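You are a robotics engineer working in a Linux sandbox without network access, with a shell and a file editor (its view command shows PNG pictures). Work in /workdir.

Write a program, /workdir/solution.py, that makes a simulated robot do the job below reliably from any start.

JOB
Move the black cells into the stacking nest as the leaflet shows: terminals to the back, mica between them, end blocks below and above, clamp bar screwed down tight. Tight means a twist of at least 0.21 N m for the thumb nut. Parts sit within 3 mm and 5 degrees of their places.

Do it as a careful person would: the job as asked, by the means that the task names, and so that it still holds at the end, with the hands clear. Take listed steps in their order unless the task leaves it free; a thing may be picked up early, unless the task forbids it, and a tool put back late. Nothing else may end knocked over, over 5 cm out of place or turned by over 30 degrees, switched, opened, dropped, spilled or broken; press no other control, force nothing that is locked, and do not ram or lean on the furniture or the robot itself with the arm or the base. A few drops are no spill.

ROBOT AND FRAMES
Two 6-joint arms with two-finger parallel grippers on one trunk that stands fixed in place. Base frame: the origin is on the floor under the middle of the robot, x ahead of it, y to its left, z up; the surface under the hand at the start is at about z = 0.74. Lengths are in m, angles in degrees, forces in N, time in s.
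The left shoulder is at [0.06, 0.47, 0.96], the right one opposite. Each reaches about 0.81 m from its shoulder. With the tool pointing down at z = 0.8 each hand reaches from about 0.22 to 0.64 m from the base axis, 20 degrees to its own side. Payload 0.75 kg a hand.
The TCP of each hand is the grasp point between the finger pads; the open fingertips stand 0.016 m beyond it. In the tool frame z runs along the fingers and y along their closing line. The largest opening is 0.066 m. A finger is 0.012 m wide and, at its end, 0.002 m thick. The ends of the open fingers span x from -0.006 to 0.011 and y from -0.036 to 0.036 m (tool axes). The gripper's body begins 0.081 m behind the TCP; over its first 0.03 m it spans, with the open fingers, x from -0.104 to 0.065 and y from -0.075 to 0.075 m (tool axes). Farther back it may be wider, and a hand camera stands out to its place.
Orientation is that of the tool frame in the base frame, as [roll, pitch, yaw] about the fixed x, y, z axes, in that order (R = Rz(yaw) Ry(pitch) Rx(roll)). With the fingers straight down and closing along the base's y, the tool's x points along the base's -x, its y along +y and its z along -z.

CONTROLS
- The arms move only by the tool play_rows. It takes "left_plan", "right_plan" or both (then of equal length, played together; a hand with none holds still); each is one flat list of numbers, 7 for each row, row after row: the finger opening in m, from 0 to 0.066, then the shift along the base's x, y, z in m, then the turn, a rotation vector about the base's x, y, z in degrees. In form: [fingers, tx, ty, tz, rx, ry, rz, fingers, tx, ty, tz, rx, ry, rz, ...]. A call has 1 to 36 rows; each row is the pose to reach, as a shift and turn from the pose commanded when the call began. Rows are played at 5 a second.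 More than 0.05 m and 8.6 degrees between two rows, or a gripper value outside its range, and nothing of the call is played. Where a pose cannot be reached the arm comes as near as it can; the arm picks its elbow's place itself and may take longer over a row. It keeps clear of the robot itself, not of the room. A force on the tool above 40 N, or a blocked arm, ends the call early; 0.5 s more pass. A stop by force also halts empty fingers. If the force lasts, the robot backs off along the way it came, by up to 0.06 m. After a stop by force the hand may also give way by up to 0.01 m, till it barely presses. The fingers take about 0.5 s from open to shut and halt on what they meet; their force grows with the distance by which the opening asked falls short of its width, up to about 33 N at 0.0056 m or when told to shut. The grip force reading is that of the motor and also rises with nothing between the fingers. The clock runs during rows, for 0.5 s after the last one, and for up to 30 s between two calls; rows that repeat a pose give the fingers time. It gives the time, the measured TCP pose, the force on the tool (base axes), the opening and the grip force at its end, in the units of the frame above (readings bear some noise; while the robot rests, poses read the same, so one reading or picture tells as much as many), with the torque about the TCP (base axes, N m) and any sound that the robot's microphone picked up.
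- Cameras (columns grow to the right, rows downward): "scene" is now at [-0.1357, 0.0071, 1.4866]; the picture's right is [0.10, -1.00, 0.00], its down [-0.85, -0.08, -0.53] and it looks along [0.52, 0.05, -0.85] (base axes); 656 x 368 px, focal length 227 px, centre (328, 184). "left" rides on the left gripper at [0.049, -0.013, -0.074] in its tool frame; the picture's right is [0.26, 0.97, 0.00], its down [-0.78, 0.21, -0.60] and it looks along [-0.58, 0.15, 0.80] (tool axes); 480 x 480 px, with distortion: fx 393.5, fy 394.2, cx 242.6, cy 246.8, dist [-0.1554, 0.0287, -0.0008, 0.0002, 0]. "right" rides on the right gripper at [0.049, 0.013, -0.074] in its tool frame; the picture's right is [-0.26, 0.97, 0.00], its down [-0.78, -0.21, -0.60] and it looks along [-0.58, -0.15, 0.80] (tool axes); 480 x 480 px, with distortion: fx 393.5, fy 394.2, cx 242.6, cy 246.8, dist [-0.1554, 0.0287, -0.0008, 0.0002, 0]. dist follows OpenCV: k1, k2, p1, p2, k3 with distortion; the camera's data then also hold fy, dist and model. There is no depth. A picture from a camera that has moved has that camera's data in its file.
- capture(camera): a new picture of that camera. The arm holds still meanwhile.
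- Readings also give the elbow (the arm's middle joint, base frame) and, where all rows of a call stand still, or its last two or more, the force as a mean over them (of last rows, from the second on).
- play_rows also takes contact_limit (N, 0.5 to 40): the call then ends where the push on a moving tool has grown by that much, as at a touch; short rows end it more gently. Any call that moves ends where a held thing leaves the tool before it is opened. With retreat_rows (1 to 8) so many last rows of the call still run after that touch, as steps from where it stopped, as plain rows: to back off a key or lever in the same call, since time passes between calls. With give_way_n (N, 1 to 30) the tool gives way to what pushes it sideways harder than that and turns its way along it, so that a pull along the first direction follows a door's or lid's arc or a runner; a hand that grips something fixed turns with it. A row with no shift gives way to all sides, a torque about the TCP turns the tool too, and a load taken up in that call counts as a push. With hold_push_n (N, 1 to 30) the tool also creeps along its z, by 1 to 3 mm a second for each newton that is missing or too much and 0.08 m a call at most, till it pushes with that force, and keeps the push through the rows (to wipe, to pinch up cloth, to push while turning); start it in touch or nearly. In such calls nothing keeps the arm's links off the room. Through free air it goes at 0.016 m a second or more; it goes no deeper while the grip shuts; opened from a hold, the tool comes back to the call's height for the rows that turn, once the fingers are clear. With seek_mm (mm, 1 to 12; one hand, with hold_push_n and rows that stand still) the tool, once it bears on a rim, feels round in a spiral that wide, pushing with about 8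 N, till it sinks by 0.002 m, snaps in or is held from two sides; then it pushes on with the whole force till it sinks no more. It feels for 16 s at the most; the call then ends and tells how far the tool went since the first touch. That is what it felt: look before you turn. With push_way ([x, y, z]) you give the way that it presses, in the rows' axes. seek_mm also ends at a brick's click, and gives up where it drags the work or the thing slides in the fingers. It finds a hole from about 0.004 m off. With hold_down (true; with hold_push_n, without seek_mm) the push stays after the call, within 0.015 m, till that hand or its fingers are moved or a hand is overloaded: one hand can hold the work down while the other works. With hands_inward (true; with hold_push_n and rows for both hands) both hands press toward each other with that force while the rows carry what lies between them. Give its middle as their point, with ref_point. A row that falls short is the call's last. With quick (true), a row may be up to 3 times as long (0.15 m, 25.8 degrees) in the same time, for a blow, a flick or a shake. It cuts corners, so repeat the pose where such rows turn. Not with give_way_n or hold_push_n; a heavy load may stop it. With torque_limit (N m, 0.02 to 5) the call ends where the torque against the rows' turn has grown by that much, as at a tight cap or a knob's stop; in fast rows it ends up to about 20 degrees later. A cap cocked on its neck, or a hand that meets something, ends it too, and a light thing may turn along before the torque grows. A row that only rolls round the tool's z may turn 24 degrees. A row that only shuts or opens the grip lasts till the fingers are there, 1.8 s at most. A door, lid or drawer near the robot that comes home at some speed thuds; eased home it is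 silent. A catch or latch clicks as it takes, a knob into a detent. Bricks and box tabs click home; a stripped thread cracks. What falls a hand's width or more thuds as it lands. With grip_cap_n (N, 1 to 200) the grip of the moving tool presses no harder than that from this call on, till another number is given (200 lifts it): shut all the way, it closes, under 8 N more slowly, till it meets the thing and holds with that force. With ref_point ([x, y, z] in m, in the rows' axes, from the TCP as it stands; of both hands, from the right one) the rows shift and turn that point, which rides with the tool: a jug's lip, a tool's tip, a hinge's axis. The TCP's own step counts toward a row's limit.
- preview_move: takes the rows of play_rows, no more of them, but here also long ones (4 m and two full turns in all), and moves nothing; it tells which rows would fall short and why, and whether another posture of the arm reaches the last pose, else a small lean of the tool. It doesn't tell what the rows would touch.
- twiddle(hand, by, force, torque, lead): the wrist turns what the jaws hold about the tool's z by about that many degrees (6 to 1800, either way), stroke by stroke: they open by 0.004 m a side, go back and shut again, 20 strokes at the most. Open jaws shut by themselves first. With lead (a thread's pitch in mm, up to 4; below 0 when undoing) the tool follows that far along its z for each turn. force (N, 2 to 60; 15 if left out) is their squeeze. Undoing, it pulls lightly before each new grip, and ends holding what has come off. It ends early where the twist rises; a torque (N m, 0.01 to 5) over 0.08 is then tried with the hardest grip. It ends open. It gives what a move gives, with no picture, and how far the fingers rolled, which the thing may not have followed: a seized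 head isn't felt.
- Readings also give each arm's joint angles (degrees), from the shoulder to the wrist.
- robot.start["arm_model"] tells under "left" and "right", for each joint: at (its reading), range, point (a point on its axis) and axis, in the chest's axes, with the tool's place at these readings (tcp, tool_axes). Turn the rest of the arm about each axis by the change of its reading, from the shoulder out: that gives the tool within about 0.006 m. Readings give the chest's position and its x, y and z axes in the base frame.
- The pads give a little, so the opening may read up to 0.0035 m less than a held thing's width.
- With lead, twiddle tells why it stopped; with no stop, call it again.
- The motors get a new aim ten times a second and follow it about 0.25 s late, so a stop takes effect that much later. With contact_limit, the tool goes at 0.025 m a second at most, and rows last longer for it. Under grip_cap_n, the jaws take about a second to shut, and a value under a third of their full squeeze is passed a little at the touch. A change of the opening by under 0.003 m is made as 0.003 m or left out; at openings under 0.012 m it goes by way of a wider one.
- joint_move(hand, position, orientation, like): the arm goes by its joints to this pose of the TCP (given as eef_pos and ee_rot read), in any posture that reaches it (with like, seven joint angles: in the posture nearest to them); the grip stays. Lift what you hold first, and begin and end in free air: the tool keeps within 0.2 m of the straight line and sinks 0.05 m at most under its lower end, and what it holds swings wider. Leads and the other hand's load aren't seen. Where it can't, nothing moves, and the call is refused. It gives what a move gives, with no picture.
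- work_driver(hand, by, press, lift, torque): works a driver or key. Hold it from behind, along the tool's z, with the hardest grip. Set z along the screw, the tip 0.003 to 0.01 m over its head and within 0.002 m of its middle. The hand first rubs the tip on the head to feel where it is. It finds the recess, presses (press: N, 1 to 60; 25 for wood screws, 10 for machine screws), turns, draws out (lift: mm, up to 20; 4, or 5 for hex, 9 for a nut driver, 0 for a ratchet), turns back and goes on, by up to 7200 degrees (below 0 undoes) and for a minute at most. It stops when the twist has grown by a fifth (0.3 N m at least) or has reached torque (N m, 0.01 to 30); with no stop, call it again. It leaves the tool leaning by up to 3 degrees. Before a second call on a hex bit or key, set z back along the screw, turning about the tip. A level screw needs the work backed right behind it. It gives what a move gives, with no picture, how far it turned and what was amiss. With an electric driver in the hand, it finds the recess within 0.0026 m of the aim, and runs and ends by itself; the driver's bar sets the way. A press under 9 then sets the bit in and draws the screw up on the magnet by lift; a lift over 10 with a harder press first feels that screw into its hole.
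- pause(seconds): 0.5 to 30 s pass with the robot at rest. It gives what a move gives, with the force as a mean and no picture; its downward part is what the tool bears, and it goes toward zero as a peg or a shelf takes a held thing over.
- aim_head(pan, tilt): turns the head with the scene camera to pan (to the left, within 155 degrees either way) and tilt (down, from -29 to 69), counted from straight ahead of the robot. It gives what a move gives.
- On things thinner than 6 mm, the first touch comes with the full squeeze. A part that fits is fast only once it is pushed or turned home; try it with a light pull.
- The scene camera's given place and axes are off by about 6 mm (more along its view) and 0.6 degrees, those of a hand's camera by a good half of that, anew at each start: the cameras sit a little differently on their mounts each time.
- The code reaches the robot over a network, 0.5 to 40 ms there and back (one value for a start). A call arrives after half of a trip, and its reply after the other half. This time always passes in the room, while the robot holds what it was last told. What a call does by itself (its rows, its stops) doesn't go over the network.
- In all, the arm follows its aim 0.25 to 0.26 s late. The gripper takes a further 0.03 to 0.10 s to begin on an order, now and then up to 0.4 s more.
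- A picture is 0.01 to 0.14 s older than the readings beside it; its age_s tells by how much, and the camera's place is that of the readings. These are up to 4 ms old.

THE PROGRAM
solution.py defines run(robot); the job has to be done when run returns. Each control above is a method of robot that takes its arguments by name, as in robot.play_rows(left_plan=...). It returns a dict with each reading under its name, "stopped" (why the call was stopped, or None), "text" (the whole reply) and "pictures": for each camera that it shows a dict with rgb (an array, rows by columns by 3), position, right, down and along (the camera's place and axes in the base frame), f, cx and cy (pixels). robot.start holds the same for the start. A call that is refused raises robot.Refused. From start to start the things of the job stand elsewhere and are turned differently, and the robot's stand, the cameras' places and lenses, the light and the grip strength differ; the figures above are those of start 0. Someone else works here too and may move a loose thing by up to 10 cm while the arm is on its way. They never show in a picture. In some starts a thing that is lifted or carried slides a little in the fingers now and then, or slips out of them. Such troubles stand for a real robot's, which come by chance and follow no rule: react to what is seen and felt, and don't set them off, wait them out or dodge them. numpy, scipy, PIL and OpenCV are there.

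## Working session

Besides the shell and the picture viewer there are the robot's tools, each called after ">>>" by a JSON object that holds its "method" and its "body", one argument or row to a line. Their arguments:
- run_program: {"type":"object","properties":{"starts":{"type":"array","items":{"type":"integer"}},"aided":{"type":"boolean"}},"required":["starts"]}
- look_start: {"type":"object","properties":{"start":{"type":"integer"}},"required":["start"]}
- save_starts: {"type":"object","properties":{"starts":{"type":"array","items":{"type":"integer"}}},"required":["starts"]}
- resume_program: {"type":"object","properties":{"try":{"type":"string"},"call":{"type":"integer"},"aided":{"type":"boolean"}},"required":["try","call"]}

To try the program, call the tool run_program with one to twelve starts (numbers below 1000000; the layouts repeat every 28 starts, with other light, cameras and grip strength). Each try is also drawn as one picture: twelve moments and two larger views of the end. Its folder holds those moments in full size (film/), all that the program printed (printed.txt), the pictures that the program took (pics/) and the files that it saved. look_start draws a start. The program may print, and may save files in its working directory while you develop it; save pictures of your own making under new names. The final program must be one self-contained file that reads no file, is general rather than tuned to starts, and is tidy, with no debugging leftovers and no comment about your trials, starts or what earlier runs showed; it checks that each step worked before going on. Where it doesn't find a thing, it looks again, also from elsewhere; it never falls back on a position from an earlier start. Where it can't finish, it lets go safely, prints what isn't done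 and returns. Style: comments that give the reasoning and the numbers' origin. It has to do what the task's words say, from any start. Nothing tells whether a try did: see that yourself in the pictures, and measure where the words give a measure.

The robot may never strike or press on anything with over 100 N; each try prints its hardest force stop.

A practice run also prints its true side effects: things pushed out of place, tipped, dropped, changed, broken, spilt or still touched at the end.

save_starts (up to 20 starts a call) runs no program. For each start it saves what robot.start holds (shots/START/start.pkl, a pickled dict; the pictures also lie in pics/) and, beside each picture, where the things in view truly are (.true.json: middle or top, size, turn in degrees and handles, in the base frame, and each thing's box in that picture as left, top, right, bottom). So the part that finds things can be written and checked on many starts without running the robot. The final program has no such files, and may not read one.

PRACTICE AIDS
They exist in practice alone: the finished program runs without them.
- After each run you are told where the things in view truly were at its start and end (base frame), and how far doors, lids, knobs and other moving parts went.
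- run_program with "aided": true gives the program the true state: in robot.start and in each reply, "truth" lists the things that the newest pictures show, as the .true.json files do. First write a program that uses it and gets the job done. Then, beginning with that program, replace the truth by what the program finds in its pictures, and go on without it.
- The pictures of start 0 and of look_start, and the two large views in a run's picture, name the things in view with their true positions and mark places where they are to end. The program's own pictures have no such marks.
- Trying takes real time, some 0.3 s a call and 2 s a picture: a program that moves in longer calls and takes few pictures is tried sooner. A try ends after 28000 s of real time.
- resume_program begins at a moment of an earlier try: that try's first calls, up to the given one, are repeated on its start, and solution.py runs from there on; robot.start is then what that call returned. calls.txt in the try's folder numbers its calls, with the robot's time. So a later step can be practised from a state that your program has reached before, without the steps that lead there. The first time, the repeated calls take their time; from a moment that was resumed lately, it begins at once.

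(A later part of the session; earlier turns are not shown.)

>>> {"method": "run_program", "body": {
  "starts": [172,174,175,177,179,187,191,178,190,171,185,183]
}}

```text
start 172: the program ran to its end; ended at 1738 s after 771 calls; force stops 0; side effects: none; picture: runs/044_start172/film.png
truly, at the start (base frame, m): end block middle [0.329, -0.169, 0.756], turned -88.0 degrees; black cell middle [0.385, 0.257, 0.763], turned -90.0 degrees; mica strip middle [0.34, -0.335, 0.751], turned -89.0 degrees; black cell middle [0.471, 0.257, 0.763], turned 90.0 degrees; mica strip middle [0.41, -0.163, 0.751], turned -90.0 degrees; black cell middle [0.565, 0.257, 0.763], turned -90.0 degrees; mica strip middle [0.415, -0.332, 0.751], turned -88.0 degrees; black cell middle [0.385, 0.43, 0.763], turned -90.0 degrees; mica strip middle [0.519, -0.167, 0.751], turned -88.0 degrees; black cell middle [0.475, 0.43, 0.763], turned -90.0 degrees; mica strip middle [0.523, -0.335, 0.751], turned -95.0 degrees; black cell middle [0.561, 0.43, 0.763], turned 90.0 degrees; end block middle [0.615, -0.165, 0.756], turned -110.0 degrees; clamp bar middle [0.373, 0.05, 0.746], turned -90.0 degrees; thumb nut middle [0.296, 0.368, 0.749], turned -179.0 degrees; thumb nut middle [0.308, -0.018, 0.749], turned -18.0 degrees
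truly, at the end (base frame, m): end block middle [0.48, 0.05, 0.768], turned 90.0 degrees; black cell middle [0.482, 0.05, 0.798], turned -90.0 degrees; mica strip middle [0.48, 0.05, 0.789], turned 90.0 degrees; black cell middle [0.482, 0.051, 0.865], turned -90.0 degrees; mica strip middle [0.479, 0.05, 0.823], turned -90.0 degrees; black cell middle [0.482, 0.051, 0.831], turned -90.0 degrees; black cell middle [0.481, 0.051, 0.781], turned -90.0 degrees; mica strip middle [0.48, 0.049, 0.857], turned -90.0 degrees; black cell middle [0.482, 0.051, 0.814], turned -90.0 degrees; black cell middle [0.481, 0.051, 0.848], turned -90.0 degrees; end block middle [0.481, 0.05, 0.878], turned -90.0 degrees; clamp bar middle [0.479, 0.051, 0.891], turned -90.0 degrees; thumb nut middle [0.48, -0.047, 0.906], turned -103.0 degrees; thumb nut middle [0.48, 0.147, 0.906], turned -53.0 degrees; blue cell middle [0.395, -0.66, 0.797], turned 90.0 degrees; blue cell middle [0.395, -0.745, 0.797], turned -90.0 degrees
Trouble: the right arm was stopped on its way: stopped in row 10 (right hand): the held thing left 
Trouble: a nut isn't where it was
Done: the stack is built and clamped.

start 174: the program ran to its end; ended at 1587 s after 763 calls; force stops 0; side effects: none; picture: runs/044_start174/film.png
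truly, at the start (base frame, m): end block middle [0.329, -0.114, 0.756], turned -85.0 degrees; black cell middle [0.385, 0.307, 0.763], turned -90.0 degrees; mica strip middle [0.324, -0.315, 0.75], turned -90.0 degrees; black cell middle [0.471, 0.307, 0.763], turned 90.0 degrees; mica strip middle [0.413, -0.112, 0.751], turned -89.0 degrees; black cell middle [0.565, 0.307, 0.763], turned -90.0 degrees; mica strip middle [0.412, -0.286, 0.751], turned -88.0 degrees; black cell middle [0.382, 0.479, 0.763], turned -88.0 degrees; mica strip middle [0.51, -0.11, 0.751], turned -90.0 degrees; black cell middle [0.475, 0.48, 0.763], turned -90.0 degrees; mica strip middle [0.521, -0.282, 0.751], turned -95.0 degrees; black cell middle [0.561, 0.48, 0.763], turned 90.0 degrees; end block middle [0.595, -0.11, 0.756], turned -90.0 degrees; clamp bar middle [0.373, 0.1, 0.746], turned -90.0 degrees; thumb nut middle [0.592, 0.04, 0.749], turned 81.0 degrees; thumb nut middle [0.319, 0.171, 0.749], turned 164.0 degrees
truly, at the end (base frame, m): end block middle [0.48, 0.101, 0.768], turned -90.0 degrees; black cell middle [0.482, 0.101, 0.781], turned -90.0 degrees; mica strip middle [0.479, 0.101, 0.806], turned -90.0 degrees; black cell middle [0.481, 0.101, 0.865], turned -90.0 degrees; mica strip middle [0.48, 0.1, 0.789], turned 90.0 degrees; black cell middle [0.482, 0.1, 0.831], turned -90.0 degrees; mica strip middle [0.479, 0.1, 0.823], turned -90.0 degrees; black cell middle [0.482, 0.101, 0.798], turned -90.0 degrees; mica strip middle [0.48, 0.1, 0.857], turned 90.0 degrees; black cell middle [0.481, 0.101, 0.814], turned -90.0 degrees; mica strip middle [0.48, 0.1, 0.84], turned 90.0 degrees; black cell middle [0.482, 0.1, 0.848], turned -90.0 degrees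; end block middle [0.479, 0.1, 0.878], turned -90.0 degrees; clamp bar middle [0.481, 0.099, 0.891], turned -90.0 degrees; thumb nut middle [0.48, 0.003, 0.906], turned 51.0 degrees; thumb nut middle [0.48, 0.197, 0.906], turned 132.0 degrees
Done: the stack is built and clamped.

start 175: the program ran to its end; ended at 1672 s after 786 calls; force stops 0; side effects: none; picture: runs/044_start175/film.png
truly, at the start (base frame, m): end block middle [0.292, -0.117, 0.756], turned -93.0 degrees; black cell middle [0.335, 0.307, 0.763], turned -90.0 degrees; mica strip middle [0.276, -0.287, 0.751], turned -99.0 degrees; black cell middle [0.421, 0.307, 0.763], turned 90.0 degrees; mica strip middle [0.382, -0.108, 0.751], turned -85.0 degrees; black cell middle [0.513, 0.308, 0.763], turned -89.0 degrees; mica strip middle [0.373, -0.289, 0.751], turned -95.0 degrees; black cell middle [0.335, 0.48, 0.763], turned -90.0 degrees; mica strip middle [0.483, -0.108, 0.751], turned -88.0 degrees; black cell middle [0.425, 0.48, 0.763], turned -90.0 degrees; mica strip middle [0.47, -0.278, 0.751], turned -86.0 degrees; black cell middle [0.511, 0.48, 0.763], turned 90.0 degrees; end block middle [0.58, -0.082, 0.755], turned -89.0 degrees; clamp bar middle [0.323, 0.1, 0.746], turned -90.0 degrees; thumb nut middle [0.274, 0.119, 0.749], turned 105.0 degrees; thumb nut middle [0.275, 0.015, 0.749], turned -96.0 degrees
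truly, at the end (base frame, m): end block middle [0.431, 0.1, 0.768], turned 90.0 degrees; black cell middle [0.431, 0.101, 0.865], turned -90.0 degrees; mica strip middle [0.429, 0.101, 0.806], turned -90.0 degrees; black cell middle [0.431, 0.101, 0.831], turned -90.0 degrees; mica strip middle [0.43, 0.101, 0.789], turned -90.0 degrees; black cell middle [0.431, 0.101, 0.814], turned -90.0 degrees; mica strip middle [0.429, 0.101, 0.823], turned 90.0 degrees; black cell middle [0.431, 0.101, 0.798], turned -90.0 degrees; mica strip middle [0.431, 0.099, 0.84], turned -90.0 degrees; black cell middle [0.432, 0.1, 0.781], turned -90.0 degrees; mica strip middle [0.43, 0.101, 0.857], turned -90.0 degrees; black cell middle [0.432, 0.101, 0.848], turned -90.0 degrees; end block middle [0.429, 0.099, 0.878], turned -90.0 degrees; clamp bar middle [0.43, 0.101, 0.891], turned -89.0 degrees; thumb nut middle [0.43, 0.003, 0.906], turned -110.0 degrees; thumb nut middle [0.43, 0.197, 0.906], turned -132.0 degrees
Trouble: the left arm was stopped on its way: stopped in row 4 (left hand): the held thing left the
Trouble: the right arm was stopped on its way: stopped in row 10 (right hand): the held thing left 
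Done: the stack is built and clamped.

start 177: the program ran to its end; ended at 1635 s after 807 calls; force stops 0; side effects: none; picture: runs/044_start177/film.png
truly, at the start (base frame, m): end block middle [0.324, -0.058, 0.756], turned -101.0 degrees; black cell middle [0.385, 0.357, 0.763], turned -90.0 degrees; mica strip middle [0.331, -0.235, 0.751], turned -88.0 degrees; black cell middle [0.471, 0.357, 0.763], turned 90.0 degrees; mica strip middle [0.425, -0.06, 0.751], turned -91.0 degrees; black cell middle [0.565, 0.357, 0.763], turned -90.0 degrees; mica strip middle [0.425, -0.235, 0.751], turned -90.0 degrees; black cell middle [0.385, 0.53, 0.763], turned -90.0 degrees; mica strip middle [0.51, -0.06, 0.751], turned -90.0 degrees; black cell middle [0.475, 0.53, 0.763], turned -90.0 degrees; mica strip middle [0.51, -0.232, 0.751], turned -85.0 degrees; black cell middle [0.561, 0.53, 0.763], turned 90.0 degrees; end block middle [0.591, -0.061, 0.756], turned -100.0 degrees; clamp bar middle [0.373, 0.15, 0.746], turned -90.0 degrees; thumb nut middle [0.305, 0.176, 0.749], turned -166.0 degrees; thumb nut middle [0.306, 0.414, 0.749], turned -138.0 degrees
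truly, at the end (base frame, m): end block middle [0.48, 0.15, 0.768], turned -90.0 degrees; black cell middle [0.481, 0.151, 0.798], turned -90.0 degrees; mica strip middle [0.481, 0.149, 0.84], turned -90.0 degrees; black cell middle [0.482, 0.151, 0.848], turned -90.0 degrees; mica strip middle [0.481, 0.149, 0.806], turned -90.0 degrees; black cell middle [0.482, 0.149, 0.814], turned -90.0 degrees; mica strip middle [0.481, 0.15, 0.789], turned 90.0 degrees; black cell middle [0.482, 0.151, 0.781], turned -90.0 degrees; mica strip middle [0.481, 0.149, 0.857], turned 90.0 degrees; black cell middle [0.481, 0.151, 0.831], turned -90.0 degrees; mica strip middle [0.48, 0.15, 0.823], turned 90.0 degrees; black cell middle [0.483, 0.149, 0.865], turned -90.0 degrees; end block middle [0.479, 0.151, 0.878], turned 90.0 degrees; clamp bar middle [0.481, 0.15, 0.891], turned -90.0 degrees; thumb nut middle [0.48, 0.053, 0.906], turned -75.0 degrees; thumb nut middle [0.48, 0.247, 0.906], turned 105.0 degrees
Done: the stack is built and clamped.

start 179: the program ran to its end; ended at 1613 s after 751 calls; force stops 0; side effects: none; picture: runs/044_start179/film.png
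truly, at the start (base frame, m): end block middle [0.293, -0.112, 0.756], turned -99.0 degrees; black cell middle [0.335, 0.307, 0.763], turned -90.0 degrees; mica strip middle [0.303, -0.283, 0.751], turned -90.0 degrees; black cell middle [0.421, 0.307, 0.763], turned 90.0 degrees; mica strip middle [0.375, -0.118, 0.751], turned -92.0 degrees; black cell middle [0.511, 0.309, 0.763], turned -91.0 degrees; mica strip middle [0.383, -0.284, 0.751], turned -87.0 degrees; black cell middle [0.335, 0.48, 0.763], turned -90.0 degrees; mica strip middle [0.46, -0.11, 0.751], turned -90.0 degrees; black cell middle [0.425, 0.48, 0.763], turned -90.0 degrees; mica strip middle [0.46, -0.285, 0.751], turned -89.0 degrees; black cell middle [0.511, 0.48, 0.763], turned 90.0 degrees; end block middle [0.538, -0.114, 0.756], turned -87.0 degrees; clamp bar middle [0.278, 0.106, 0.746], turned -77.0 degrees; thumb nut middle [0.539, 0.036, 0.749], turned 159.0 degrees; thumb nut middle [0.262, 0.273, 0.749], turned -74.0 degrees
truly, at the end (base frame, m): end block middle [0.43, 0.101, 0.768], turned -90.0 degrees; black cell middle [0.432, 0.101, 0.798], turned -90.0 degrees; mica strip middle [0.429, 0.101, 0.84], turned -90.0 degrees; black cell middle [0.431, 0.101, 0.848], turned -90.0 degrees; mica strip middle [0.43, 0.1, 0.789], turned -90.0 degrees; black cell middle [0.431, 0.101, 0.831], turned -90.0 degrees; black cell middle [0.431, 0.101, 0.781], turned -90.0 degrees; mica strip middle [0.43, 0.1, 0.857], turned -90.0 degrees; black cell middle [0.432, 0.1, 0.814], turned -90.0 degrees; mica strip middle [0.43, 0.1, 0.823], turned -90.0 degrees; black cell middle [0.432, 0.101, 0.865], turned -90.0 degrees; end block middle [0.43, 0.099, 0.878], turned -90.0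 degrees; clamp bar middle [0.43, 0.099, 0.891], turned -90.0 degrees; thumb nut middle [0.43, 0.003, 0.906], turned 119.0 degrees; thumb nut middle [0.43, 0.197, 0.906], turned 169.0 degrees; blue cell middle [0.345, -0.61, 0.797], turned 90.0 degrees
Done: the stack is built and clamped.

start 187: the program ran to its end; ended at 1598 s after 744 calls; force stops 0; side effects: none; picture: runs/044_start187/film.png
truly, at the start (base frame, m): end block middle [0.298, -0.109, 0.756], turned -83.0 degrees; black cell middle [0.335, 0.307, 0.763], turned -90.0 degrees; mica strip middle [0.261, -0.318, 0.75], turned -91.0 degrees; black cell middle [0.421, 0.307, 0.763], turned 90.0 degrees; mica strip middle [0.375, -0.11, 0.751], turned -91.0 degrees; black cell middle [0.515, 0.307, 0.763], turned -90.0 degrees; mica strip middle [0.365, -0.286, 0.751], turned -92.0 degrees; black cell middle [0.335, 0.48, 0.763], turned -90.0 degrees; mica strip middle [0.46, -0.11, 0.751], turned -90.0 degrees; black cell middle [0.425, 0.48, 0.763], turned -90.0 degrees; mica strip middle [0.469, -0.288, 0.751], turned -85.0 degrees; black cell middle [0.511, 0.48, 0.763], turned 90.0 degrees; end block middle [0.557, -0.139, 0.756], turned -94.0 degrees; clamp bar middle [0.323, 0.1, 0.746], turned -90.0 degrees; thumb nut middle [0.27, 0.055, 0.749], turned 33.0 degrees; thumb nut middle [0.559, 0.137, 0.749], turned 38.0 degrees
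truly, at the end (base frame, m): end block middle [0.429, 0.1, 0.768], turned 90.0 degrees; black cell middle [0.432, 0.1, 0.781], turned -90.0 degrees; mica strip middle [0.43, 0.101, 0.857], turned 90.0 degrees; black cell middle [0.432, 0.101, 0.848], turned -90.0 degrees; mica strip middle [0.43, 0.101, 0.789], turned -90.0 degrees; black cell middle [0.432, 0.101, 0.831], turned -90.0 degrees; mica strip middle [0.43, 0.1, 0.823], turned -90.0 degrees; black cell middle [0.432, 0.099, 0.814], turned -90.0 degrees; mica strip middle [0.431, 0.1, 0.84], turned -90.0 degrees; black cell middle [0.432, 0.1, 0.798], turned -90.0 degrees; mica strip middle [0.431, 0.1, 0.806], turned 90.0 degrees; black cell middle [0.431, 0.101, 0.865], turned -90.0 degrees; end block middle [0.431, 0.1, 0.878], turned -90.0 degrees; clamp bar middle [0.43, 0.1, 0.891], turned -90.0 degrees; thumb nut middle [0.43, 0.197, 0.906], turned 0.0 degrees; thumb nut middle [0.43, 0.003, 0.906], turned -18.0 degrees
Trouble: the left arm was stopped on its way: stopped in row 9 (left hand): the held thing left the
Trouble: the left arm was stopped on its way: it fell short
Done: the stack is built and clamped.

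start 191: the program ran to its end; ended at 1997 s after 1014 calls; force stops 0; side effects: none; picture: runs/044_start191/film.png
truly, at the start (base frame, m): end block middle [0.285, -0.31, 0.756], turned -90.0 degrees; black cell middle [0.335, 0.107, 0.763], turned -90.0 degrees; mica strip middle [0.273, -0.517, 0.75], turned -86.0 degrees; black cell middle [0.421, 0.107, 0.763], turned 90.0 degrees; mica strip middle [0.368, -0.306, 0.751], turned -85.0 degrees; black cell middle [0.515, 0.107, 0.763], turned -90.0 degrees; mica strip middle [0.374, -0.487, 0.751], turned -81.0 degrees; black cell middle [0.335, 0.28, 0.763], turned -90.0 degrees; mica strip middle [0.465, -0.312, 0.751], turned -87.0 degrees; black cell middle [0.423, 0.281, 0.763], turned -88.0 degrees; mica strip middle [0.46, -0.485, 0.751], turned -89.0 degrees; black cell middle [0.511, 0.28, 0.763], turned 90.0 degrees; end block middle [0.574, -0.299, 0.756], turned -71.0 degrees; clamp bar middle [0.283, -0.108, 0.746], turned -93.0 degrees; thumb nut middle [0.54, -0.086, 0.749], turned -107.0 degrees; thumb nut middle [0.584, -0.165, 0.749], turned 51.0 degrees
truly, at the end (base frame, m): end block middle [0.43, -0.099, 0.878], turned -90.0 degrees; black cell middle [0.431, -0.099, 0.781], turned -90.0 degrees; black cell middle [0.432, -0.1, 0.865], turned -90.0 degrees; mica strip middle [0.431, -0.099, 0.806], turned -90.0 degrees; black cell middle [0.432, -0.099, 0.814], turned -90.0 degrees; black cell middle [0.432, -0.1, 0.798], turned -90.0 degrees; mica strip middle [0.431, -0.099, 0.823], turned 90.0 degrees; black cell middle [0.432, -0.099, 0.831], turned -90.0 degrees; mica strip middle [0.431, -0.099, 0.789], turned -90.0 degrees; black cell middle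 [0.432, -0.1, 0.848], turned -90.0 degrees; end block middle [0.43, -0.1, 0.768], turned 90.0 degrees; clamp bar middle [0.431, -0.099, 0.891], turned 90.0 degrees; thumb nut middle [0.43, -0.003, 0.906], turned 79.0 degrees; thumb nut middle [0.43, -0.197, 0.906], turned 126.0 degrees; blue tube plug middle [0.488, 0.685, 0.747], turned -90.0 degrees; blue cell middle [0.345, -0.81, 0.797], turned 90.0 degrees
Trouble: a nut isn't where it was
Done: the stack is built and clamped.

start 178: the program ran to its end; ended at 2771 s after 1112 calls; force stops 0; side effects: none; picture: runs/044_start178/film.png
truly, at the start (base frame, m): end block middle [0.352, -0.354, 0.756], turned -89.0 degrees; black cell middle [0.385, 0.057, 0.763], turned -90.0 degrees; mica strip middle [0.346, -0.534, 0.751], turned -82.0 degrees; black cell middle [0.471, 0.057, 0.763], turned 90.0 degrees; mica strip middle [0.428, -0.355, 0.751], turned -87.0 degrees; black cell middle [0.565, 0.057, 0.763], turned -90.0 degrees; mica strip middle [0.431, -0.529, 0.751], turned -90.0 degrees; black cell middle [0.385, 0.23, 0.763], turned -90.0 degrees; mica strip middle [0.51, -0.36, 0.751], turned -90.0 degrees; black cell middle [0.475, 0.23, 0.763], turned -90.0 degrees; mica strip middle [0.51, -0.535, 0.751], turned -89.0 degrees; black cell middle [0.561, 0.23, 0.763], turned 90.0 degrees; end block middle [0.609, -0.358, 0.756], turned -93.0 degrees; clamp bar middle [0.359, -0.152, 0.746], turned -96.0 degrees; thumb nut middle [0.306, -0.004, 0.749], turned 154.0 degrees; thumb nut middle [0.608, -0.23, 0.749], turned 2.0 degrees
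truly, at the end (base frame, m): end block middle [0.48, -0.151, 0.768], turned -90.0 degrees; black cell middle [0.482, -0.15, 0.781], turned -90.0 degrees; mica strip middle [0.481, -0.149, 0.806], turned 90.0 degrees; black cell middle [0.481, -0.149, 0.831], turned -90.0 degrees; mica strip middle [0.48, -0.15, 0.84], turned -90.0 degrees; black cell middle [0.565, 0.057, 0.763], turned -90.0 degrees; mica strip middle [0.48, -0.149, 0.843], turned -90.0 degrees; black cell middle [0.482, -0.149, 0.798], turned -90.0 degrees; mica strip middle [0.48, -0.149, 0.823], turned -90.0 degrees; black cell middle [0.481, -0.151, 0.815], turned -90.0 degrees; mica strip middle [0.48, -0.15, 0.789], turned -90.0 degrees; black cell middle [0.482, -0.15, 0.851], turned -90.0 degrees; end block middle [0.609, -0.358, 0.756], turned -93.0 degrees; clamp bar middle [0.359, -0.152, 0.746], turned -96.0 degrees; thumb nut middle [0.306, -0.004, 0.749], turned 154.0 degrees; thumb nut middle [0.295, -0.24, 0.749], turned 135.0 degrees
Trouble: the right arm was stopped on its way: stopped in row 19 (right hand): the held thing left 
Trouble: no mica is to be found
Trouble: no mica is to be found
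Trouble: no mica is to be found
Trouble: no mica is to be found
Trouble: no mica is to be found
Trouble: no mica is to be found
Trouble: no mica is to be found
Trouble: no mica is to be found
Trouble: no mica is to be found
Trouble: no mica is to be found
Trouble: no mica is to be found
Trouble: no mica is to be found
Trouble: no mica is to be found
Trouble: no mica is to be found
Trouble: no mica is to be found
Trouble: no mica is to be found
Trouble: no mica is to be found
Trouble: no mica is to be found
Trouble: no mica is to be found
Trouble: no mica is to be found
Trouble: no mica is to be found
Trouble: no mica is to be found
Trouble: no mica is to be found
Trouble: no mica is to be found
Not done: the nuts aren't both tight. A cell isn't in place. A mica isn't in place. A bloc

start 190: the program ran to its end; ended at 1888 s after 846 calls; force stops 0; side effects: none; picture: runs/044_start190/film.png
truly, at the start (base frame, m): end block middle [0.336, -0.153, 0.756], turned -97.0 degrees; black cell middle [0.385, 0.257, 0.763], turned -90.0 degrees; mica strip middle [0.334, -0.365, 0.75], turned -92.0 degrees; black cell middle [0.471, 0.257, 0.763], turned 90.0 degrees; mica strip middle [0.416, -0.158, 0.751], turned -89.0 degrees; black cell middle [0.565, 0.257, 0.763], turned -90.0 degrees; mica strip middle [0.416, -0.332, 0.751], turned -87.0 degrees; black cell middle [0.385, 0.43, 0.763], turned -90.0 degrees; mica strip middle [0.509, -0.161, 0.751], turned -94.0 degrees; black cell middle [0.475, 0.43, 0.763], turned -90.0 degrees; mica strip middle [0.505, -0.335, 0.751], turned -95.0 degrees; black cell middle [0.561, 0.43, 0.763], turned 90.0 degrees; end block middle [0.636, -0.17, 0.753], turned -118.0 degrees; clamp bar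 middle [0.373, 0.05, 0.746], turned -90.0 degrees; thumb nut middle [0.575, -0.048, 0.749], turned 131.0 degrees; thumb nut middle [0.302, 0.128, 0.749], turned -64.0 degrees
truly, at the end (base frame, m): end block middle [0.48, 0.05, 0.768], turned -90.0 degrees; black cell middle [0.482, 0.05, 0.848], turned -90.0 degrees; black cell middle [0.481, 0.051, 0.865], turned -90.0 degrees; mica strip middle [0.48, 0.05, 0.789], turned -90.0 degrees; black cell middle [0.482, 0.051, 0.781], turned -90.0 degrees; mica strip middle [0.481, 0.05, 0.84], turned 90.0 degrees; black cell middle [0.482, 0.05, 0.798], turned -90.0 degrees; black cell middle [0.482, 0.051, 0.814], turned -90.0 degrees; mica strip middle [0.481, 0.051, 0.857], turned -90.0 degrees; black cell middle [0.481, 0.05, 0.831], turned -90.0 degrees; end block middle [0.481, 0.05, 0.878], turned -90.0 degrees; clamp bar middle [0.481, 0.049, 0.891], turned -90.0 degrees; thumb nut middle [0.48, 0.147, 0.906], turned -72.0 degrees; thumb nut middle [0.48, -0.047, 0.906], turned -99.0 degrees; blue cell middle [0.395, -0.66, 0.797], turned 90.0 degrees; blue cell middle [0.395, -0.745, 0.797], turned -90.0 degrees
Trouble: stopped while lifting the block: stopped in row 6 (left hand): the held thing left the too
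Trouble: the left arm was stopped on its way: stopped in row 5 (left hand): the held thing left the
Trouble: the right arm was stopped on its way: stopped in row 4 (right hand): the held thing left t
Trouble: the right arm was stopped on its way: stopped in row 5 (right hand): the held thing left t
Trouble: a nut isn't where it was
Done: the stack is built and clamped.

start 171: the program ran to its end; ended at 1697 s after 774 calls; force stops 0; side effects: none; picture: runs/044_start171/film.png
truly, at the start (base frame, m): end block middle [0.318, -0.156, 0.756], turned -89.0 degrees; black cell middle [0.385, 0.257, 0.763], turned -90.0 degrees; mica strip middle [0.322, -0.334, 0.751], turned -99.0 degrees; black cell middle [0.471, 0.257, 0.763], turned 90.0 degrees; mica strip middle [0.416, -0.162, 0.751], turned -95.0 degrees; black cell middle [0.565, 0.257, 0.763], turned -90.0 degrees; mica strip middle [0.415, -0.334, 0.751], turned -93.0 degrees; black cell middle [0.385, 0.43, 0.763], turned -90.0 degrees; mica strip middle [0.549, -0.163, 0.751], turned -88.0 degrees; black cell middle [0.475, 0.43, 0.763], turned -90.0 degrees; mica strip middle [0.512, -0.339, 0.751], turned -92.0 degrees; black cell middle [0.561, 0.43, 0.763], turned 90.0 degrees; end block middle [0.67, -0.147, 0.746], turned -89.0 degrees; clamp bar middle [0.373, 0.05, 0.746], turned -90.0 degrees; thumb nut middle [0.581, 0.103, 0.749], turned -37.0 degrees; thumb nut middle [0.296, 0.029, 0.749], turned -49.0 degrees
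truly, at the end (base frame, m): end block middle [0.48, 0.05, 0.768], turned -90.0 degrees; black cell middle [0.482, 0.05, 0.781], turned -90.0 degrees; black cell middle [0.482, 0.05, 0.865], turned -90.0 degrees; mica strip middle [0.48, 0.049, 0.823], turned -90.0 degrees; black cell middle [0.482, 0.051, 0.798], turned -90.0 degrees; mica strip middle [0.48, 0.051, 0.806], turned -90.0 degrees; black cell middle [0.483, 0.05, 0.814], turned -90.0 degrees; mica strip middle [0.48, 0.05, 0.84], turned -90.0 degrees; black cell middle [0.481, 0.051, 0.831], turned -90.0 degrees; mica strip middle [0.479, 0.049, 0.857], turned 90.0 degrees; black cell middle [0.481, 0.051, 0.848], turned -90.0 degrees; end block middle [0.479, 0.049, 0.878], turned -90.0 degrees; clamp bar middle [0.479, 0.051, 0.891], turned 90.0 degrees; thumb nut middle [0.48, -0.047, 0.906], turned -153.0 degrees; thumb nut middle [0.48, 0.147, 0.906], turned -80.0 degrees; blue cell middle [0.395, -0.66, 0.797], turned 90.0 degrees
Trouble: the fingers didn't get down beside the block
Trouble: the block is still out of reach
Done: the stack is built and clamped.

start 185: the program ran to its end; ended at 1763 s after 767 calls; force stops 0; side effects: none; picture: runs/044_start185/film.png
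truly, at the start (base frame, m): end block middle [0.376, -0.217, 0.756], turned -80.0 degrees; black cell middle [0.435, 0.207, 0.763], turned -90.0 degrees; mica strip middle [0.39, -0.385, 0.751], turned -89.0 degrees; black cell middle [0.521, 0.207, 0.763], turned 90.0 degrees; mica strip middle [0.478, -0.211, 0.751], turned -85.0 degrees; black cell middle [0.615, 0.207, 0.763], turned -90.0 degrees; mica strip middle [0.476, -0.389, 0.751], turned -90.0 degrees; black cell middle [0.435, 0.38, 0.763], turned -90.0 degrees; mica strip middle [0.56, -0.21, 0.751], turned -90.0 degrees; black cell middle [0.525, 0.38, 0.763], turned -90.0 degrees; mica strip middle [0.567, -0.379, 0.751], turned -88.0 degrees; black cell middle [0.611, 0.38, 0.763], turned 90.0 degrees; end block middle [0.637, -0.208, 0.756], turned -93.0 degrees; clamp bar middle [0.4, -0.006, 0.746], turned -86.0 degrees; thumb nut middle [0.64, -0.076, 0.749], turned 153.0 degrees; thumb nut middle [0.355, 0.178, 0.749], turned 72.0 degrees
truly, at the end (base frame, m): end block middle [0.53, 0.0, 0.768], turned -90.0 degrees; black cell middle [0.532, 0.001, 0.798], turned -90.0 degrees; mica strip middle [0.53, 0.0, 0.84], turned 90.0 degrees; black cell middle [0.532, 0.0, 0.865], turned -90.0 degrees; mica strip middle [0.53, 0.0, 0.806], turned 90.0 degrees; black cell middle [0.532, 0.0, 0.781], turned -90.0 degrees; mica strip middle [0.531, 0.0, 0.856], turned 90.0 degrees; black cell middle [0.532, 0.0, 0.814], turned -90.0 degrees; black cell middle [0.532, 0.0, 0.831], turned -90.0 degrees; mica strip middle [0.529, -0.001, 0.789], turned 90.0 degrees; black cell middle [0.532, 0.0, 0.848], turned -90.0 degrees; end block middle [0.53, -0.001, 0.878], turned -90.0 degrees; clamp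 bar middle [0.53, 0.001, 0.891], turned -90.0 degrees; thumb nut middle [0.53, -0.097, 0.906], turned -35.0 degrees; thumb nut middle [0.53, 0.097, 0.906], turned 169.0 degrees; blue cell middle [0.445, -0.71, 0.797], turned 90.0 degrees
Done: the stack is built and clamped.

start 183: the program ran to its end; ended at 1801 s after 822 calls; force stops 1, the hardest at 40 N; side effects: none; picture: runs/044_start183/film.png
truly, at the start (base frame, m): end block middle [0.323, -0.166, 0.756], turned -92.0 degrees; black cell middle [0.385, 0.257, 0.763], turned -90.0 degrees; mica strip middle [0.328, -0.339, 0.751], turned -90.0 degrees; black cell middle [0.471, 0.257, 0.763], turned 90.0 degrees; mica strip middle [0.426, -0.163, 0.751], turned -86.0 degrees; black cell middle [0.565, 0.257, 0.763], turned -90.0 degrees; mica strip middle [0.425, -0.335, 0.751], turned -90.0 degrees; black cell middle [0.385, 0.43, 0.763], turned -90.0 degrees; mica strip middle [0.51, -0.16, 0.751], turned -90.0 degrees; black cell middle [0.475, 0.43, 0.763], turned -90.0 degrees; mica strip middle [0.532, -0.366, 0.75], turned -90.0 degrees; black cell middle [0.561, 0.43, 0.763], turned 90.0 degrees; end block middle [0.666, -0.151, 0.746], turned -79.0 degrees; clamp bar middle [0.372, 0.042, 0.746], turned -84.0 degrees; thumb nut middle [0.59, 0.022, 0.749], turned -107.0 degrees; thumb nut middle [0.302, -0.009, 0.749], turned 176.0 degrees
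truly, at the end (base frame, m): end block middle [0.479, 0.051, 0.768], turned 90.0 degrees; black cell middle [0.481, 0.05, 0.831], turned -90.0 degrees; mica strip middle [0.479, 0.05, 0.84], turned 90.0 degrees; black cell middle [0.481, 0.05, 0.865], turned -90.0 degrees; black cell middle [0.482, 0.05, 0.798], turned -90.0 degrees; mica strip middle [0.48, 0.05, 0.857], turned -90.0 degrees; black cell middle [0.482, 0.051, 0.781], turned -90.0 degrees; mica strip middle [0.48, 0.05, 0.823], turned -90.0 degrees; black cell middle [0.481, 0.051, 0.814], turned -90.0 degrees; mica strip middle [0.48, 0.051, 0.806], turned 90.0 degrees; black cell middle [0.483, 0.049, 0.848], turned -90.0 degrees; end block middle [0.479, 0.049, 0.878], turned -90.0 degrees; clamp bar middle [0.48, 0.051, 0.891], turned -91.0 degrees; thumb nut middle [0.48, -0.047, 0.906], turned 105.0 degrees; thumb nut middle [0.48, 0.147, 0.906], turned -15.0 degrees; blue cell middle [0.395, -0.66, 0.797], turned 90.0 degrees
Trouble: no block is within reach
Trouble: the block can't be taken as it lies
Trouble: the block can't be taken as it lies
Done: the stack is built and clamped.
```

```bash
cd /workdir; ls runs | tail -15; wc -l src/*.py; ls runs/044_start178 | head -50
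```

```text
041_start166
042_start164
043_start148
044_start171
044_start172
044_start174
044_start175
044_start177
044_start178
044_start179
044_start183
044_start185
044_start187
044_start190
044_start191
    83 src/a_head.py
   347 src/b_vision.py
    60 src/c_shapes.py
   148 src/d_reach.py
   177 src/e_arm.py
   225 src/f_bench.py
   210 src/g_find.py
   268 src/g_plan.py
   199 src/h_handle.py
    93 src/i_screw.py
   125 src/j_job.py
  1935 total
calls.txt
ck1019.pkl
ck1049.pkl
ck1079.pkl
ck108.pkl
ck1109.pkl
ck13.pkl
ck154.pkl
ck179.pkl
ck227.pkl
ck247.pkl
ck287.pkl
ck339.pkl
ck36.pkl
ck370.pkl
ck419.pkl
ck449.pkl
ck479.pkl
ck509.pkl
ck539.pkl
ck569.pkl
ck599.pkl
ck62.pkl
ck629.pkl
ck659.pkl
ck689.pkl
ck719.pkl
ck749.pkl
ck779.pkl
ck809.pkl
ck839.pkl
ck86.pkl
ck869.pkl
ck899.pkl
ck929.pkl
ck959.pkl
ck989.pkl
film
film.png
log.pkl
log.txt
pics
printed.txt
solution.py
v000.jpg
v001.jpg
v002.jpg
v003.jpg
v004.jpg
v005.jpg
```

```bash
cd /workdir; grep -n -i -E "trouble|slid|stopped on|slip" runs/044_start178/log.txt | head -40; cat runs/044_start178/printed.txt | head -60
```

```text
345:Trouble: the right arm was stopped on its way: stopped in row 19 (right hand): the held thing left the tool; the commanded pose is now the measured one
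544:Trouble: no mica is to be found
644:Trouble: no mica is to be found
745:Trouble: no mica is to be found
844:Trouble: no mica is to be found
937:Trouble: no mica is to be found
1033:Trouble: no mica is to be found
1134:Trouble: no mica is to be found
1231:Trouble: no mica is to be found
1328:Trouble: no mica is to be found
1427:Trouble: no mica is to be found
1520:Trouble: no mica is to be found
1631:Trouble: no mica is to be found
1722:Trouble: no mica is to be found
1825:Trouble: no mica is to be found
1925:Trouble: no mica is to be found
2024:Trouble: no mica is to be found
2121:Trouble: no mica is to be found
2218:Trouble: no mica is to be found
2317:Trouble: no mica is to be found
2417:Trouble: no mica is to be found
2515:Trouble: no mica is to be found
2610:Trouble: no mica is to be found
2713:Trouble: no mica is to be found
2814:Trouble: no mica is to be found
Trouble: the right arm was stopped on its way: stopped in row 19 (right hand): the held thing left 
Trouble: no mica is to be found
Trouble: no mica is to be found
Trouble: no mica is to be found
Trouble: no mica is to be found
Trouble: no mica is to be found
Trouble: no mica is to be found
Trouble: no mica is to be found
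Trouble: no mica is to be found
Trouble: no mica is to be found
Trouble: no mica is to be found
Trouble: no mica is to be found
Trouble: no mica is to be found
Trouble: no mica is to be found
Trouble: no mica is to be found
Trouble: no mica is to be found
Trouble: no mica is to be found
Trouble: no mica is to be found
Trouble: no mica is to be found
Trouble: no mica is to be found
Trouble: no mica is to be found
Trouble: no mica is to be found
Trouble: no mica is to be found
Trouble: no mica is to be found
Trouble: no mica is to be found
Not done: the nuts aren't both tight. A cell isn't in place. A mica isn't in place. A bloc
```

```bash
cd /workdir; sed -n 315,440p runs/044_start178/log.txt | cut -c1-260
```

```text
    take cell right lean-9.0 tilt0.0 yaw0.0 x-0.0 al0.0 d-4.0 off [ 0.2  0.1 18.6  0.1  0.1  0. ]
    at grip [ 1.1 -0.3  1.5  0.1  0.  -0.1] touch False F[0.5, 1.1, 1.4] T[-0.08, 0.1, -0.01] 
    opening 0.0521 32.7
  look80 c275 right fix 129/145 d=[ 0.2 -0.1 -0.2 -0.  -0.  -0. ] | 341/445 d=[-0.5 -0.  -0.7  0.4  0.1  0. ]
    held lean-9.1 tilt-0.4 yaw-0.1 x0.0 al0.4 d-3.6 at [-96.0, 206.7, 53.0, -0.9, -2.7, -0.0] 0.0521
    to seat 0.0 [0. 0. 0. 0. 0.] fall 1
  look81 c277 right fix 283/312 d=[-0.1 -1.  -1.4 -0.1 -0.   0.1] | 323/424 d=[-0.   0.  -0.   0.1 -0.1 -0. ]
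    held lean-9.2 tilt-0.4 yaw-0.1 x0.0 al0.4 d-3.6 at [-0.8, -0.5, 167.7, -0.4, 0.2, 0.3] 0.0521
  look82 c279 right fix 313/338 d=[ 0.1 -0.2 -0.1 -0.  -0.   0. ] | 339/443 d=[ 0.  -0.   0.   0.1 -0.  -0. ]
    held lean-9.2 tilt-0.5 yaw-0.1 x0.0 al0.4 d-3.6 at [-0.6, -0.3, 162.2, -0.2, 0.0, 0.1] 0.0521
      lower [ 0.6 -0.3  1.   0.1  0.1 -0.2] F[1.0, 1.1, -0.5] T[-0.08, 0.07, 0.0] 
  look83 c281 right fix 352/412 d=[-0.   0.3  0.1  0.  -0.   0. ] | 323/407 d=[-0.  -0.  -0.1  0.1 -0.1 -0. ]
    held lean-9.3 tilt-0.5 yaw-0.1 x0.0 al0.5 d-3.6 at [0.1, 0.3, 144.5, 0.0, 0.2, -0.2] 0.0521
    entered 13 15 [ 0.1  0.3  1.5  0.   0.2 -0.2]
      lower [-0.4 -0.4 -0.7 -0.1  0.3 -0. ] F[1.5, 0.2, -1.0] T[-0.08, 0.06, 0.03] 
      lower [ 0.3  0.  -0.6 -0.1  0.3 -0. ] F[0.5, 1.1, -0.2] T[-0.08, 0.05, 0.03] 
    release [-0.0, -0.2, 92.5, -0.2, 0.3, -0.0] F[0.5, 1.1, -0.2] T[-0.08, 0.05, 0.03]  room [11.4] [ 33.1  48.7  64.9  10.7  61.6 123. ]
  look84 c286 right fix 572/615 d=[-0.2 -0.   0.2 -0.   0.   0. ] | 284/347 d=[-0.4  0.5 -1.6 -0.6 -2.4  0.2]
    rests [-0.4, 0.5, 90.4, -0.6, -2.4, 0.2] 0.81
CHECKPOINT 8 call 287 t=537.5,570.3 cpu=130
  look85 c289 right fix 253/330 d=[ 0.2 -0.2  0.5  0.1 -0.   0. ] | 160/161 d=[0.1 0.7 0.6 0.3 0.1 0.2]
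    take mica right lean-0.0 tilt0.0 yaw0.0 x0.0 al-0.0 d-4.0 off [ 1.6  0.5 30.7  0.2  0.4  0.2]
  look86 c291 right fix 189/305 d=[-0.1  0.  -0.2  0.   0.  -0. ] | 171/171 d=[ 0.  -0.   0.1  0.  -0.  -0. ]
    take mica right lean-0.0 tilt0.0 yaw0.0 x-0.0 al0.0 d-4.0 off [ 0.2  1.  20.4  0.1  0.1  0.1]
    at grip [-0.1 -0.3  0.3  0.1  0.2 -0. ] touch False F[-1.0, 0.6, 1.9] T[-0.04, 0.08, 0.02] 
    opening 0.051 33.2
  look87 c295 right fix 171/216 d=[ 0.3 -0.2  0.5 -0.  -0.   0.1] | 160/161 d=[-0.6 -0.1 -0.3 -0.6 -0.1 -0. ]
    held lean-0.2 tilt0.6 yaw-0.0 x0.0 al0.3 d-4.3 at [-50.8, -204.9, 48.4, 0.5, -0.6, 2.8] 0.051
    to seat 0.1 [0. 0. 0. 0. 0.] fall 4
    STOP F[1.7, 0.4, 1.2] T[-0.11, 0.08, 0.01] stopped in row 19 (right hand): the held thing left the tool; the commanded pose is now the measured one
Trouble: the right arm was stopped on its way: stopped in row 19 (right hand): the held thing left the tool; the commanded pose is now the measured one
      head cell [0.1, -0.1, 57.2, 0.3, -1.9, 0.5] 0 0
      head cell [0.7, 0.9, 39.1, 0.8, -0.1, -0.5] 2 13
      head cell [-0.1, 0.7, 72.8, 0.5, -0.5, 0.1] 0 0
      head cell [82.4, 207.0, 23.4, -0.1, 0.6, 0.2] 73 84
      head cell [-0.4, 0.5, 90.4, -0.6, -2.4, 0.2] 0 0
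      head cell [81.6, 379.7, 22.5, -0.6, -2.4, -179.4] 57 63
      head mica [0.3, -0.5, 49.2, 0.2, -0.2, 0.0] 0 0
      head mica [0.7, 0.5, 66.3, 0.2, -0.0, -179.9] 0 0
      head mica [0.7, 0.3, 83.2, -0.2, -0.1, 0.1] 0 0
      head mica [0.0, 0.0, 99.0, -0.6, -2.4, 0.0] 14 24
      head mica [-49.1, -379.6, 11.5, 0.2, -0.0, 0.5] 55 55
      head block [0.4, -0.0, 27.3, 0.5, -0.1, 0.1] 0 0
      head block [130.1, -209.4, 16.7, 0.5, -2.7, 176.9] 43 43
      head bar [-121.4, -2.9, 5.3, -0.4, -0.1, 173.3] 64 78
      head nut [-173.9, 146.1, 9.4, -0.4, 0.2, -0.2] 24 28
      head nut [-184.6, -89.9, 9.4, -0.9, 0.1, -0.1] 16 29
      candidate nut [-13.  84.] 0 0.53
        fit 13 17 [-24.5, 83.9, 30.9, -0.0, -0.0, 0.0] gain 12 False
      candidate nut [ 305. -408.] 0 0.29
        fit 0 0 [315.0, -414.0, 9.0, 0.0, 0.0, 0.0] gain 0 True
      candidate nut [-28. -48.] 0 0.8
        fit 6 17 [-18.2, -50.2, 109.2, 0.0, 0.0, -0.0] gain 2 True
      candidate nut [-22.  45.] 0 0.69
        fit 12 18 [-20.7, 45.2, 108.2, -0.0, 0.0, -0.0] gain 5 True
  look88 c301 scene fix 660/797 d=[-6.3  6.1  4.3 -0.5 -0.4 -0. ]
  look89 c303 left fix 162/181 d=[ 0.5  0.6  0.6  0.1 -0.4  0.4] | 158/182 d=[ 0.8  1.1 -0.   0.2  2.9 -0.5]
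  look90 c305 left fix 269/291 d=[-0.5 -0.4 -0.3 -0.  -0.   0. ] | 103/108 d=[ 0.5  0.4  0.1 -0.2  0.8  0. ]
  look91 c307 left fix 656/758 d=[ 0.4  0.1 -0.6 -0.1  0.2  0. ] | 24/26 d=[-0.2 -1.2 -0.9 -5.4 -3.8 -0. ]
  look92 c310 right fix 422/549 d=[ 0.2 -0.4 -0.4 -0.1  0.  -0.1] | 9/21 d=[-6.2  1.3 -0.2  0.1 -0.   0. ]
  look93 c313 left fix 381/509 d=[-0.4 -0.2  1.6  0.   0.1 -0.1] | 7/15 d=[-1.6 -0.8 -0.   0.  -0.  -0. ]
    not confirmed nut [-20.7, 45.2, 108.2, -0.0, 0.0, -0.0]
  look94 c316 right fix 421/521 d=[ 0.1 -0.1 -0.5 -0.1  0.1  0.1] | 52/80 d=[ 9.  -0.6  3.1  5.8 21.8 -1.3]
    not confirmed mica [9.0, -0.7, 102.1, 5.3, 19.3, -0.4]
  look95 c318 right fix 204/284 d=[-0.2 -0.1  0.6 -0.2 -0.   0. ] | 84/95 d=[ 0.1  1.6 -4.6 -1.3  5.4 -0.5]
  look96 c320 right fix 249/301 d=[ 0.3 -0.9 -0.  -0.2 -0.  -0. ] | 102/102 d=[ 0.5  0.6 -0.6  0.1  1.1 -0. ]
      head cell [0.1, -0.1, 57.2, 0.3, -1.9, 0.5] 0 0
      head cell [0.7, 0.9, 39.1, 0.8, -0.1, -0.5] 5 13
      head cell [0.6, 0.7, 73.3, 0.5, -0.5, 0.1] 0 0
      head cell [82.7, 207.8, 23.0, 0.1, 1.0, -0.0] 80 87
      head cell [0.2, 0.7, 90.8, -0.4, -2.2, -0.0] 51 83
      head cell [82.4, 380.5, 23.0, -0.5, -2.9, -179.7] 66 71
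      head mica [0.3, -0.5, 49.2, 0.2, -0.2, 0.0] 0 0
      head mica [0.7, 0.5, 66.3, 0.2, -0.0, -179.9] 0 0
      head mica [0.7, 0.3, 83.2, -0.2, -0.1, 0.1] 0 0
      head mica [-48.5, -379.0, 10.9, 0.1, 1.1, 0.4] 50 54
      head block [0.4, -0.0, 27.3, 0.5, -0.1, 0.1] 0 0
      head block [130.2, -207.7, 12.1, 2.1, -8.0, 176.3] 40 42
      head bar [-121.8, -2.3, 5.7, 0.3, -0.2, 173.3] 50 78
      head nut [-174.1, 144.9, 8.5, -5.9, -3.6, -0.0] 26 27
      candidate nut [-7. 81.] 0 0.46
        fit 7 14 [-17.0, 81.7, 31.0, 0.0, -0.0, 0.0] gain 9 False
      candidate nut [-19.  24.] 0 0.53
        fit 5 10 [-18.2, 24.2, 105.9, -0.0, 0.0, -0.0] gain -5 True
      candidate nut [   8. -462.] 0 0.46
      candidate nut [-79.  90.] 0 0.22
      candidate nut [215. 498.] 0 0.22
      candidate nut [ -37. -417.] 0 0.41
      candidate nut [-67.  33.] 0 0.4
      candidate nut [ -58. -498.] 0 0.36
      candidate nut [  56. -453.] 0 0.32
      candidate nut [146. 471.] 0 0.27
  look97 c322 scene fix 695/826 d=[-1.8 -1.2  2.7 -0.  -0.3  0.2]
  look98 c324 left fix 326/381 d=[-0.3 -0.8 -0.6  0.1 -0.1 -0.1]
      candidate nut [-13.  75.] 0 0.44
        fit 0 0 [-16.1, 82.0, 105.5, 0.0, 0.0, 0.0] gain 0 False
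  look99 c326 left fix 143/155 d=[ 0.1  0.7  1.3  0.1 -0.2  0.3]
  look100 c328 left fix 486/563 d=[-0.3  0.1 -2.5 -0.1 -0.2 -0. ]
      candidate nut [-16.  87.] 0 0.66
        fit 4 21 [-23.0, 97.1, 31.0, 0.0, -0.0, 0.0] gain -17 True
      candidate nut [-220.  306.] 0 0.42
        fit 7 16 [-226.4, 297.0, 9.1, -0.0, 0.1, 0.1] gain -8 True
      candidate nut [-220.  252.] 0 0.34
        fit 4 16 [-225.3, 244.0, 9.1, -0.0, -0.0, 0.1] gain -9 True
      candidate nut [-211.  318.] 0 0.33
      candidate nut [-64. 165.] 0 0.22
      candidate nut [-199.  312.] 0 0.23
  look101 c330 left fix 605/726 d=[-0.3 -0.4  0.6  0.   0.2  0.1]
      candidate nut [-13.  87.] 0 0.64
        fit 4 20 [-21.6, 89.1, 31.0, -0.0, -0.0, -0.0] gain -18 True
      candidate nut [-220.   84.] 0 0.58
        fit 3 9 [-228.9, 82.6, 9.0, 0.0, 0.1, -0.0] gain -4 True
      candidate nut [-28. -60.] 0 0.25
        fit 4 22 [-39.9, -52.6, 31.0, 0.0, -0.1, -0.1] gain -32 True
      candidate nut [11. 81.] 0 0.24
        fit 5 5 [5.0, 92.2, 154.0, 0.0, -0.0, -0.0] gain -1 False
      candidate nut [ 14. 120.] 0 0.24
        fit 2 8 [13.5, 115.3, 31.1, 0.0, -0.0, -0.0] gain -9 True
      candidate nut [-16.   3.] 0 0.63
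        fit 1 13 [-15.2, 5.1, 106.5, -0.0, 0.0, 0.0] gain -22 True
      candidate nut [-16.  27.] 0 0.58
        fit 1 6 [-14.4, 28.7, 106.5, -0.0, 0.0, -0.0] gain -20 True
      candidate nut [-217.  126.] 0 0.22
      candidate nut [-70. 120.] 0 0.2
      candidate nut [-73.  69.] 0 0.43
      candidate nut [-106.  144.] 0 0.26
```

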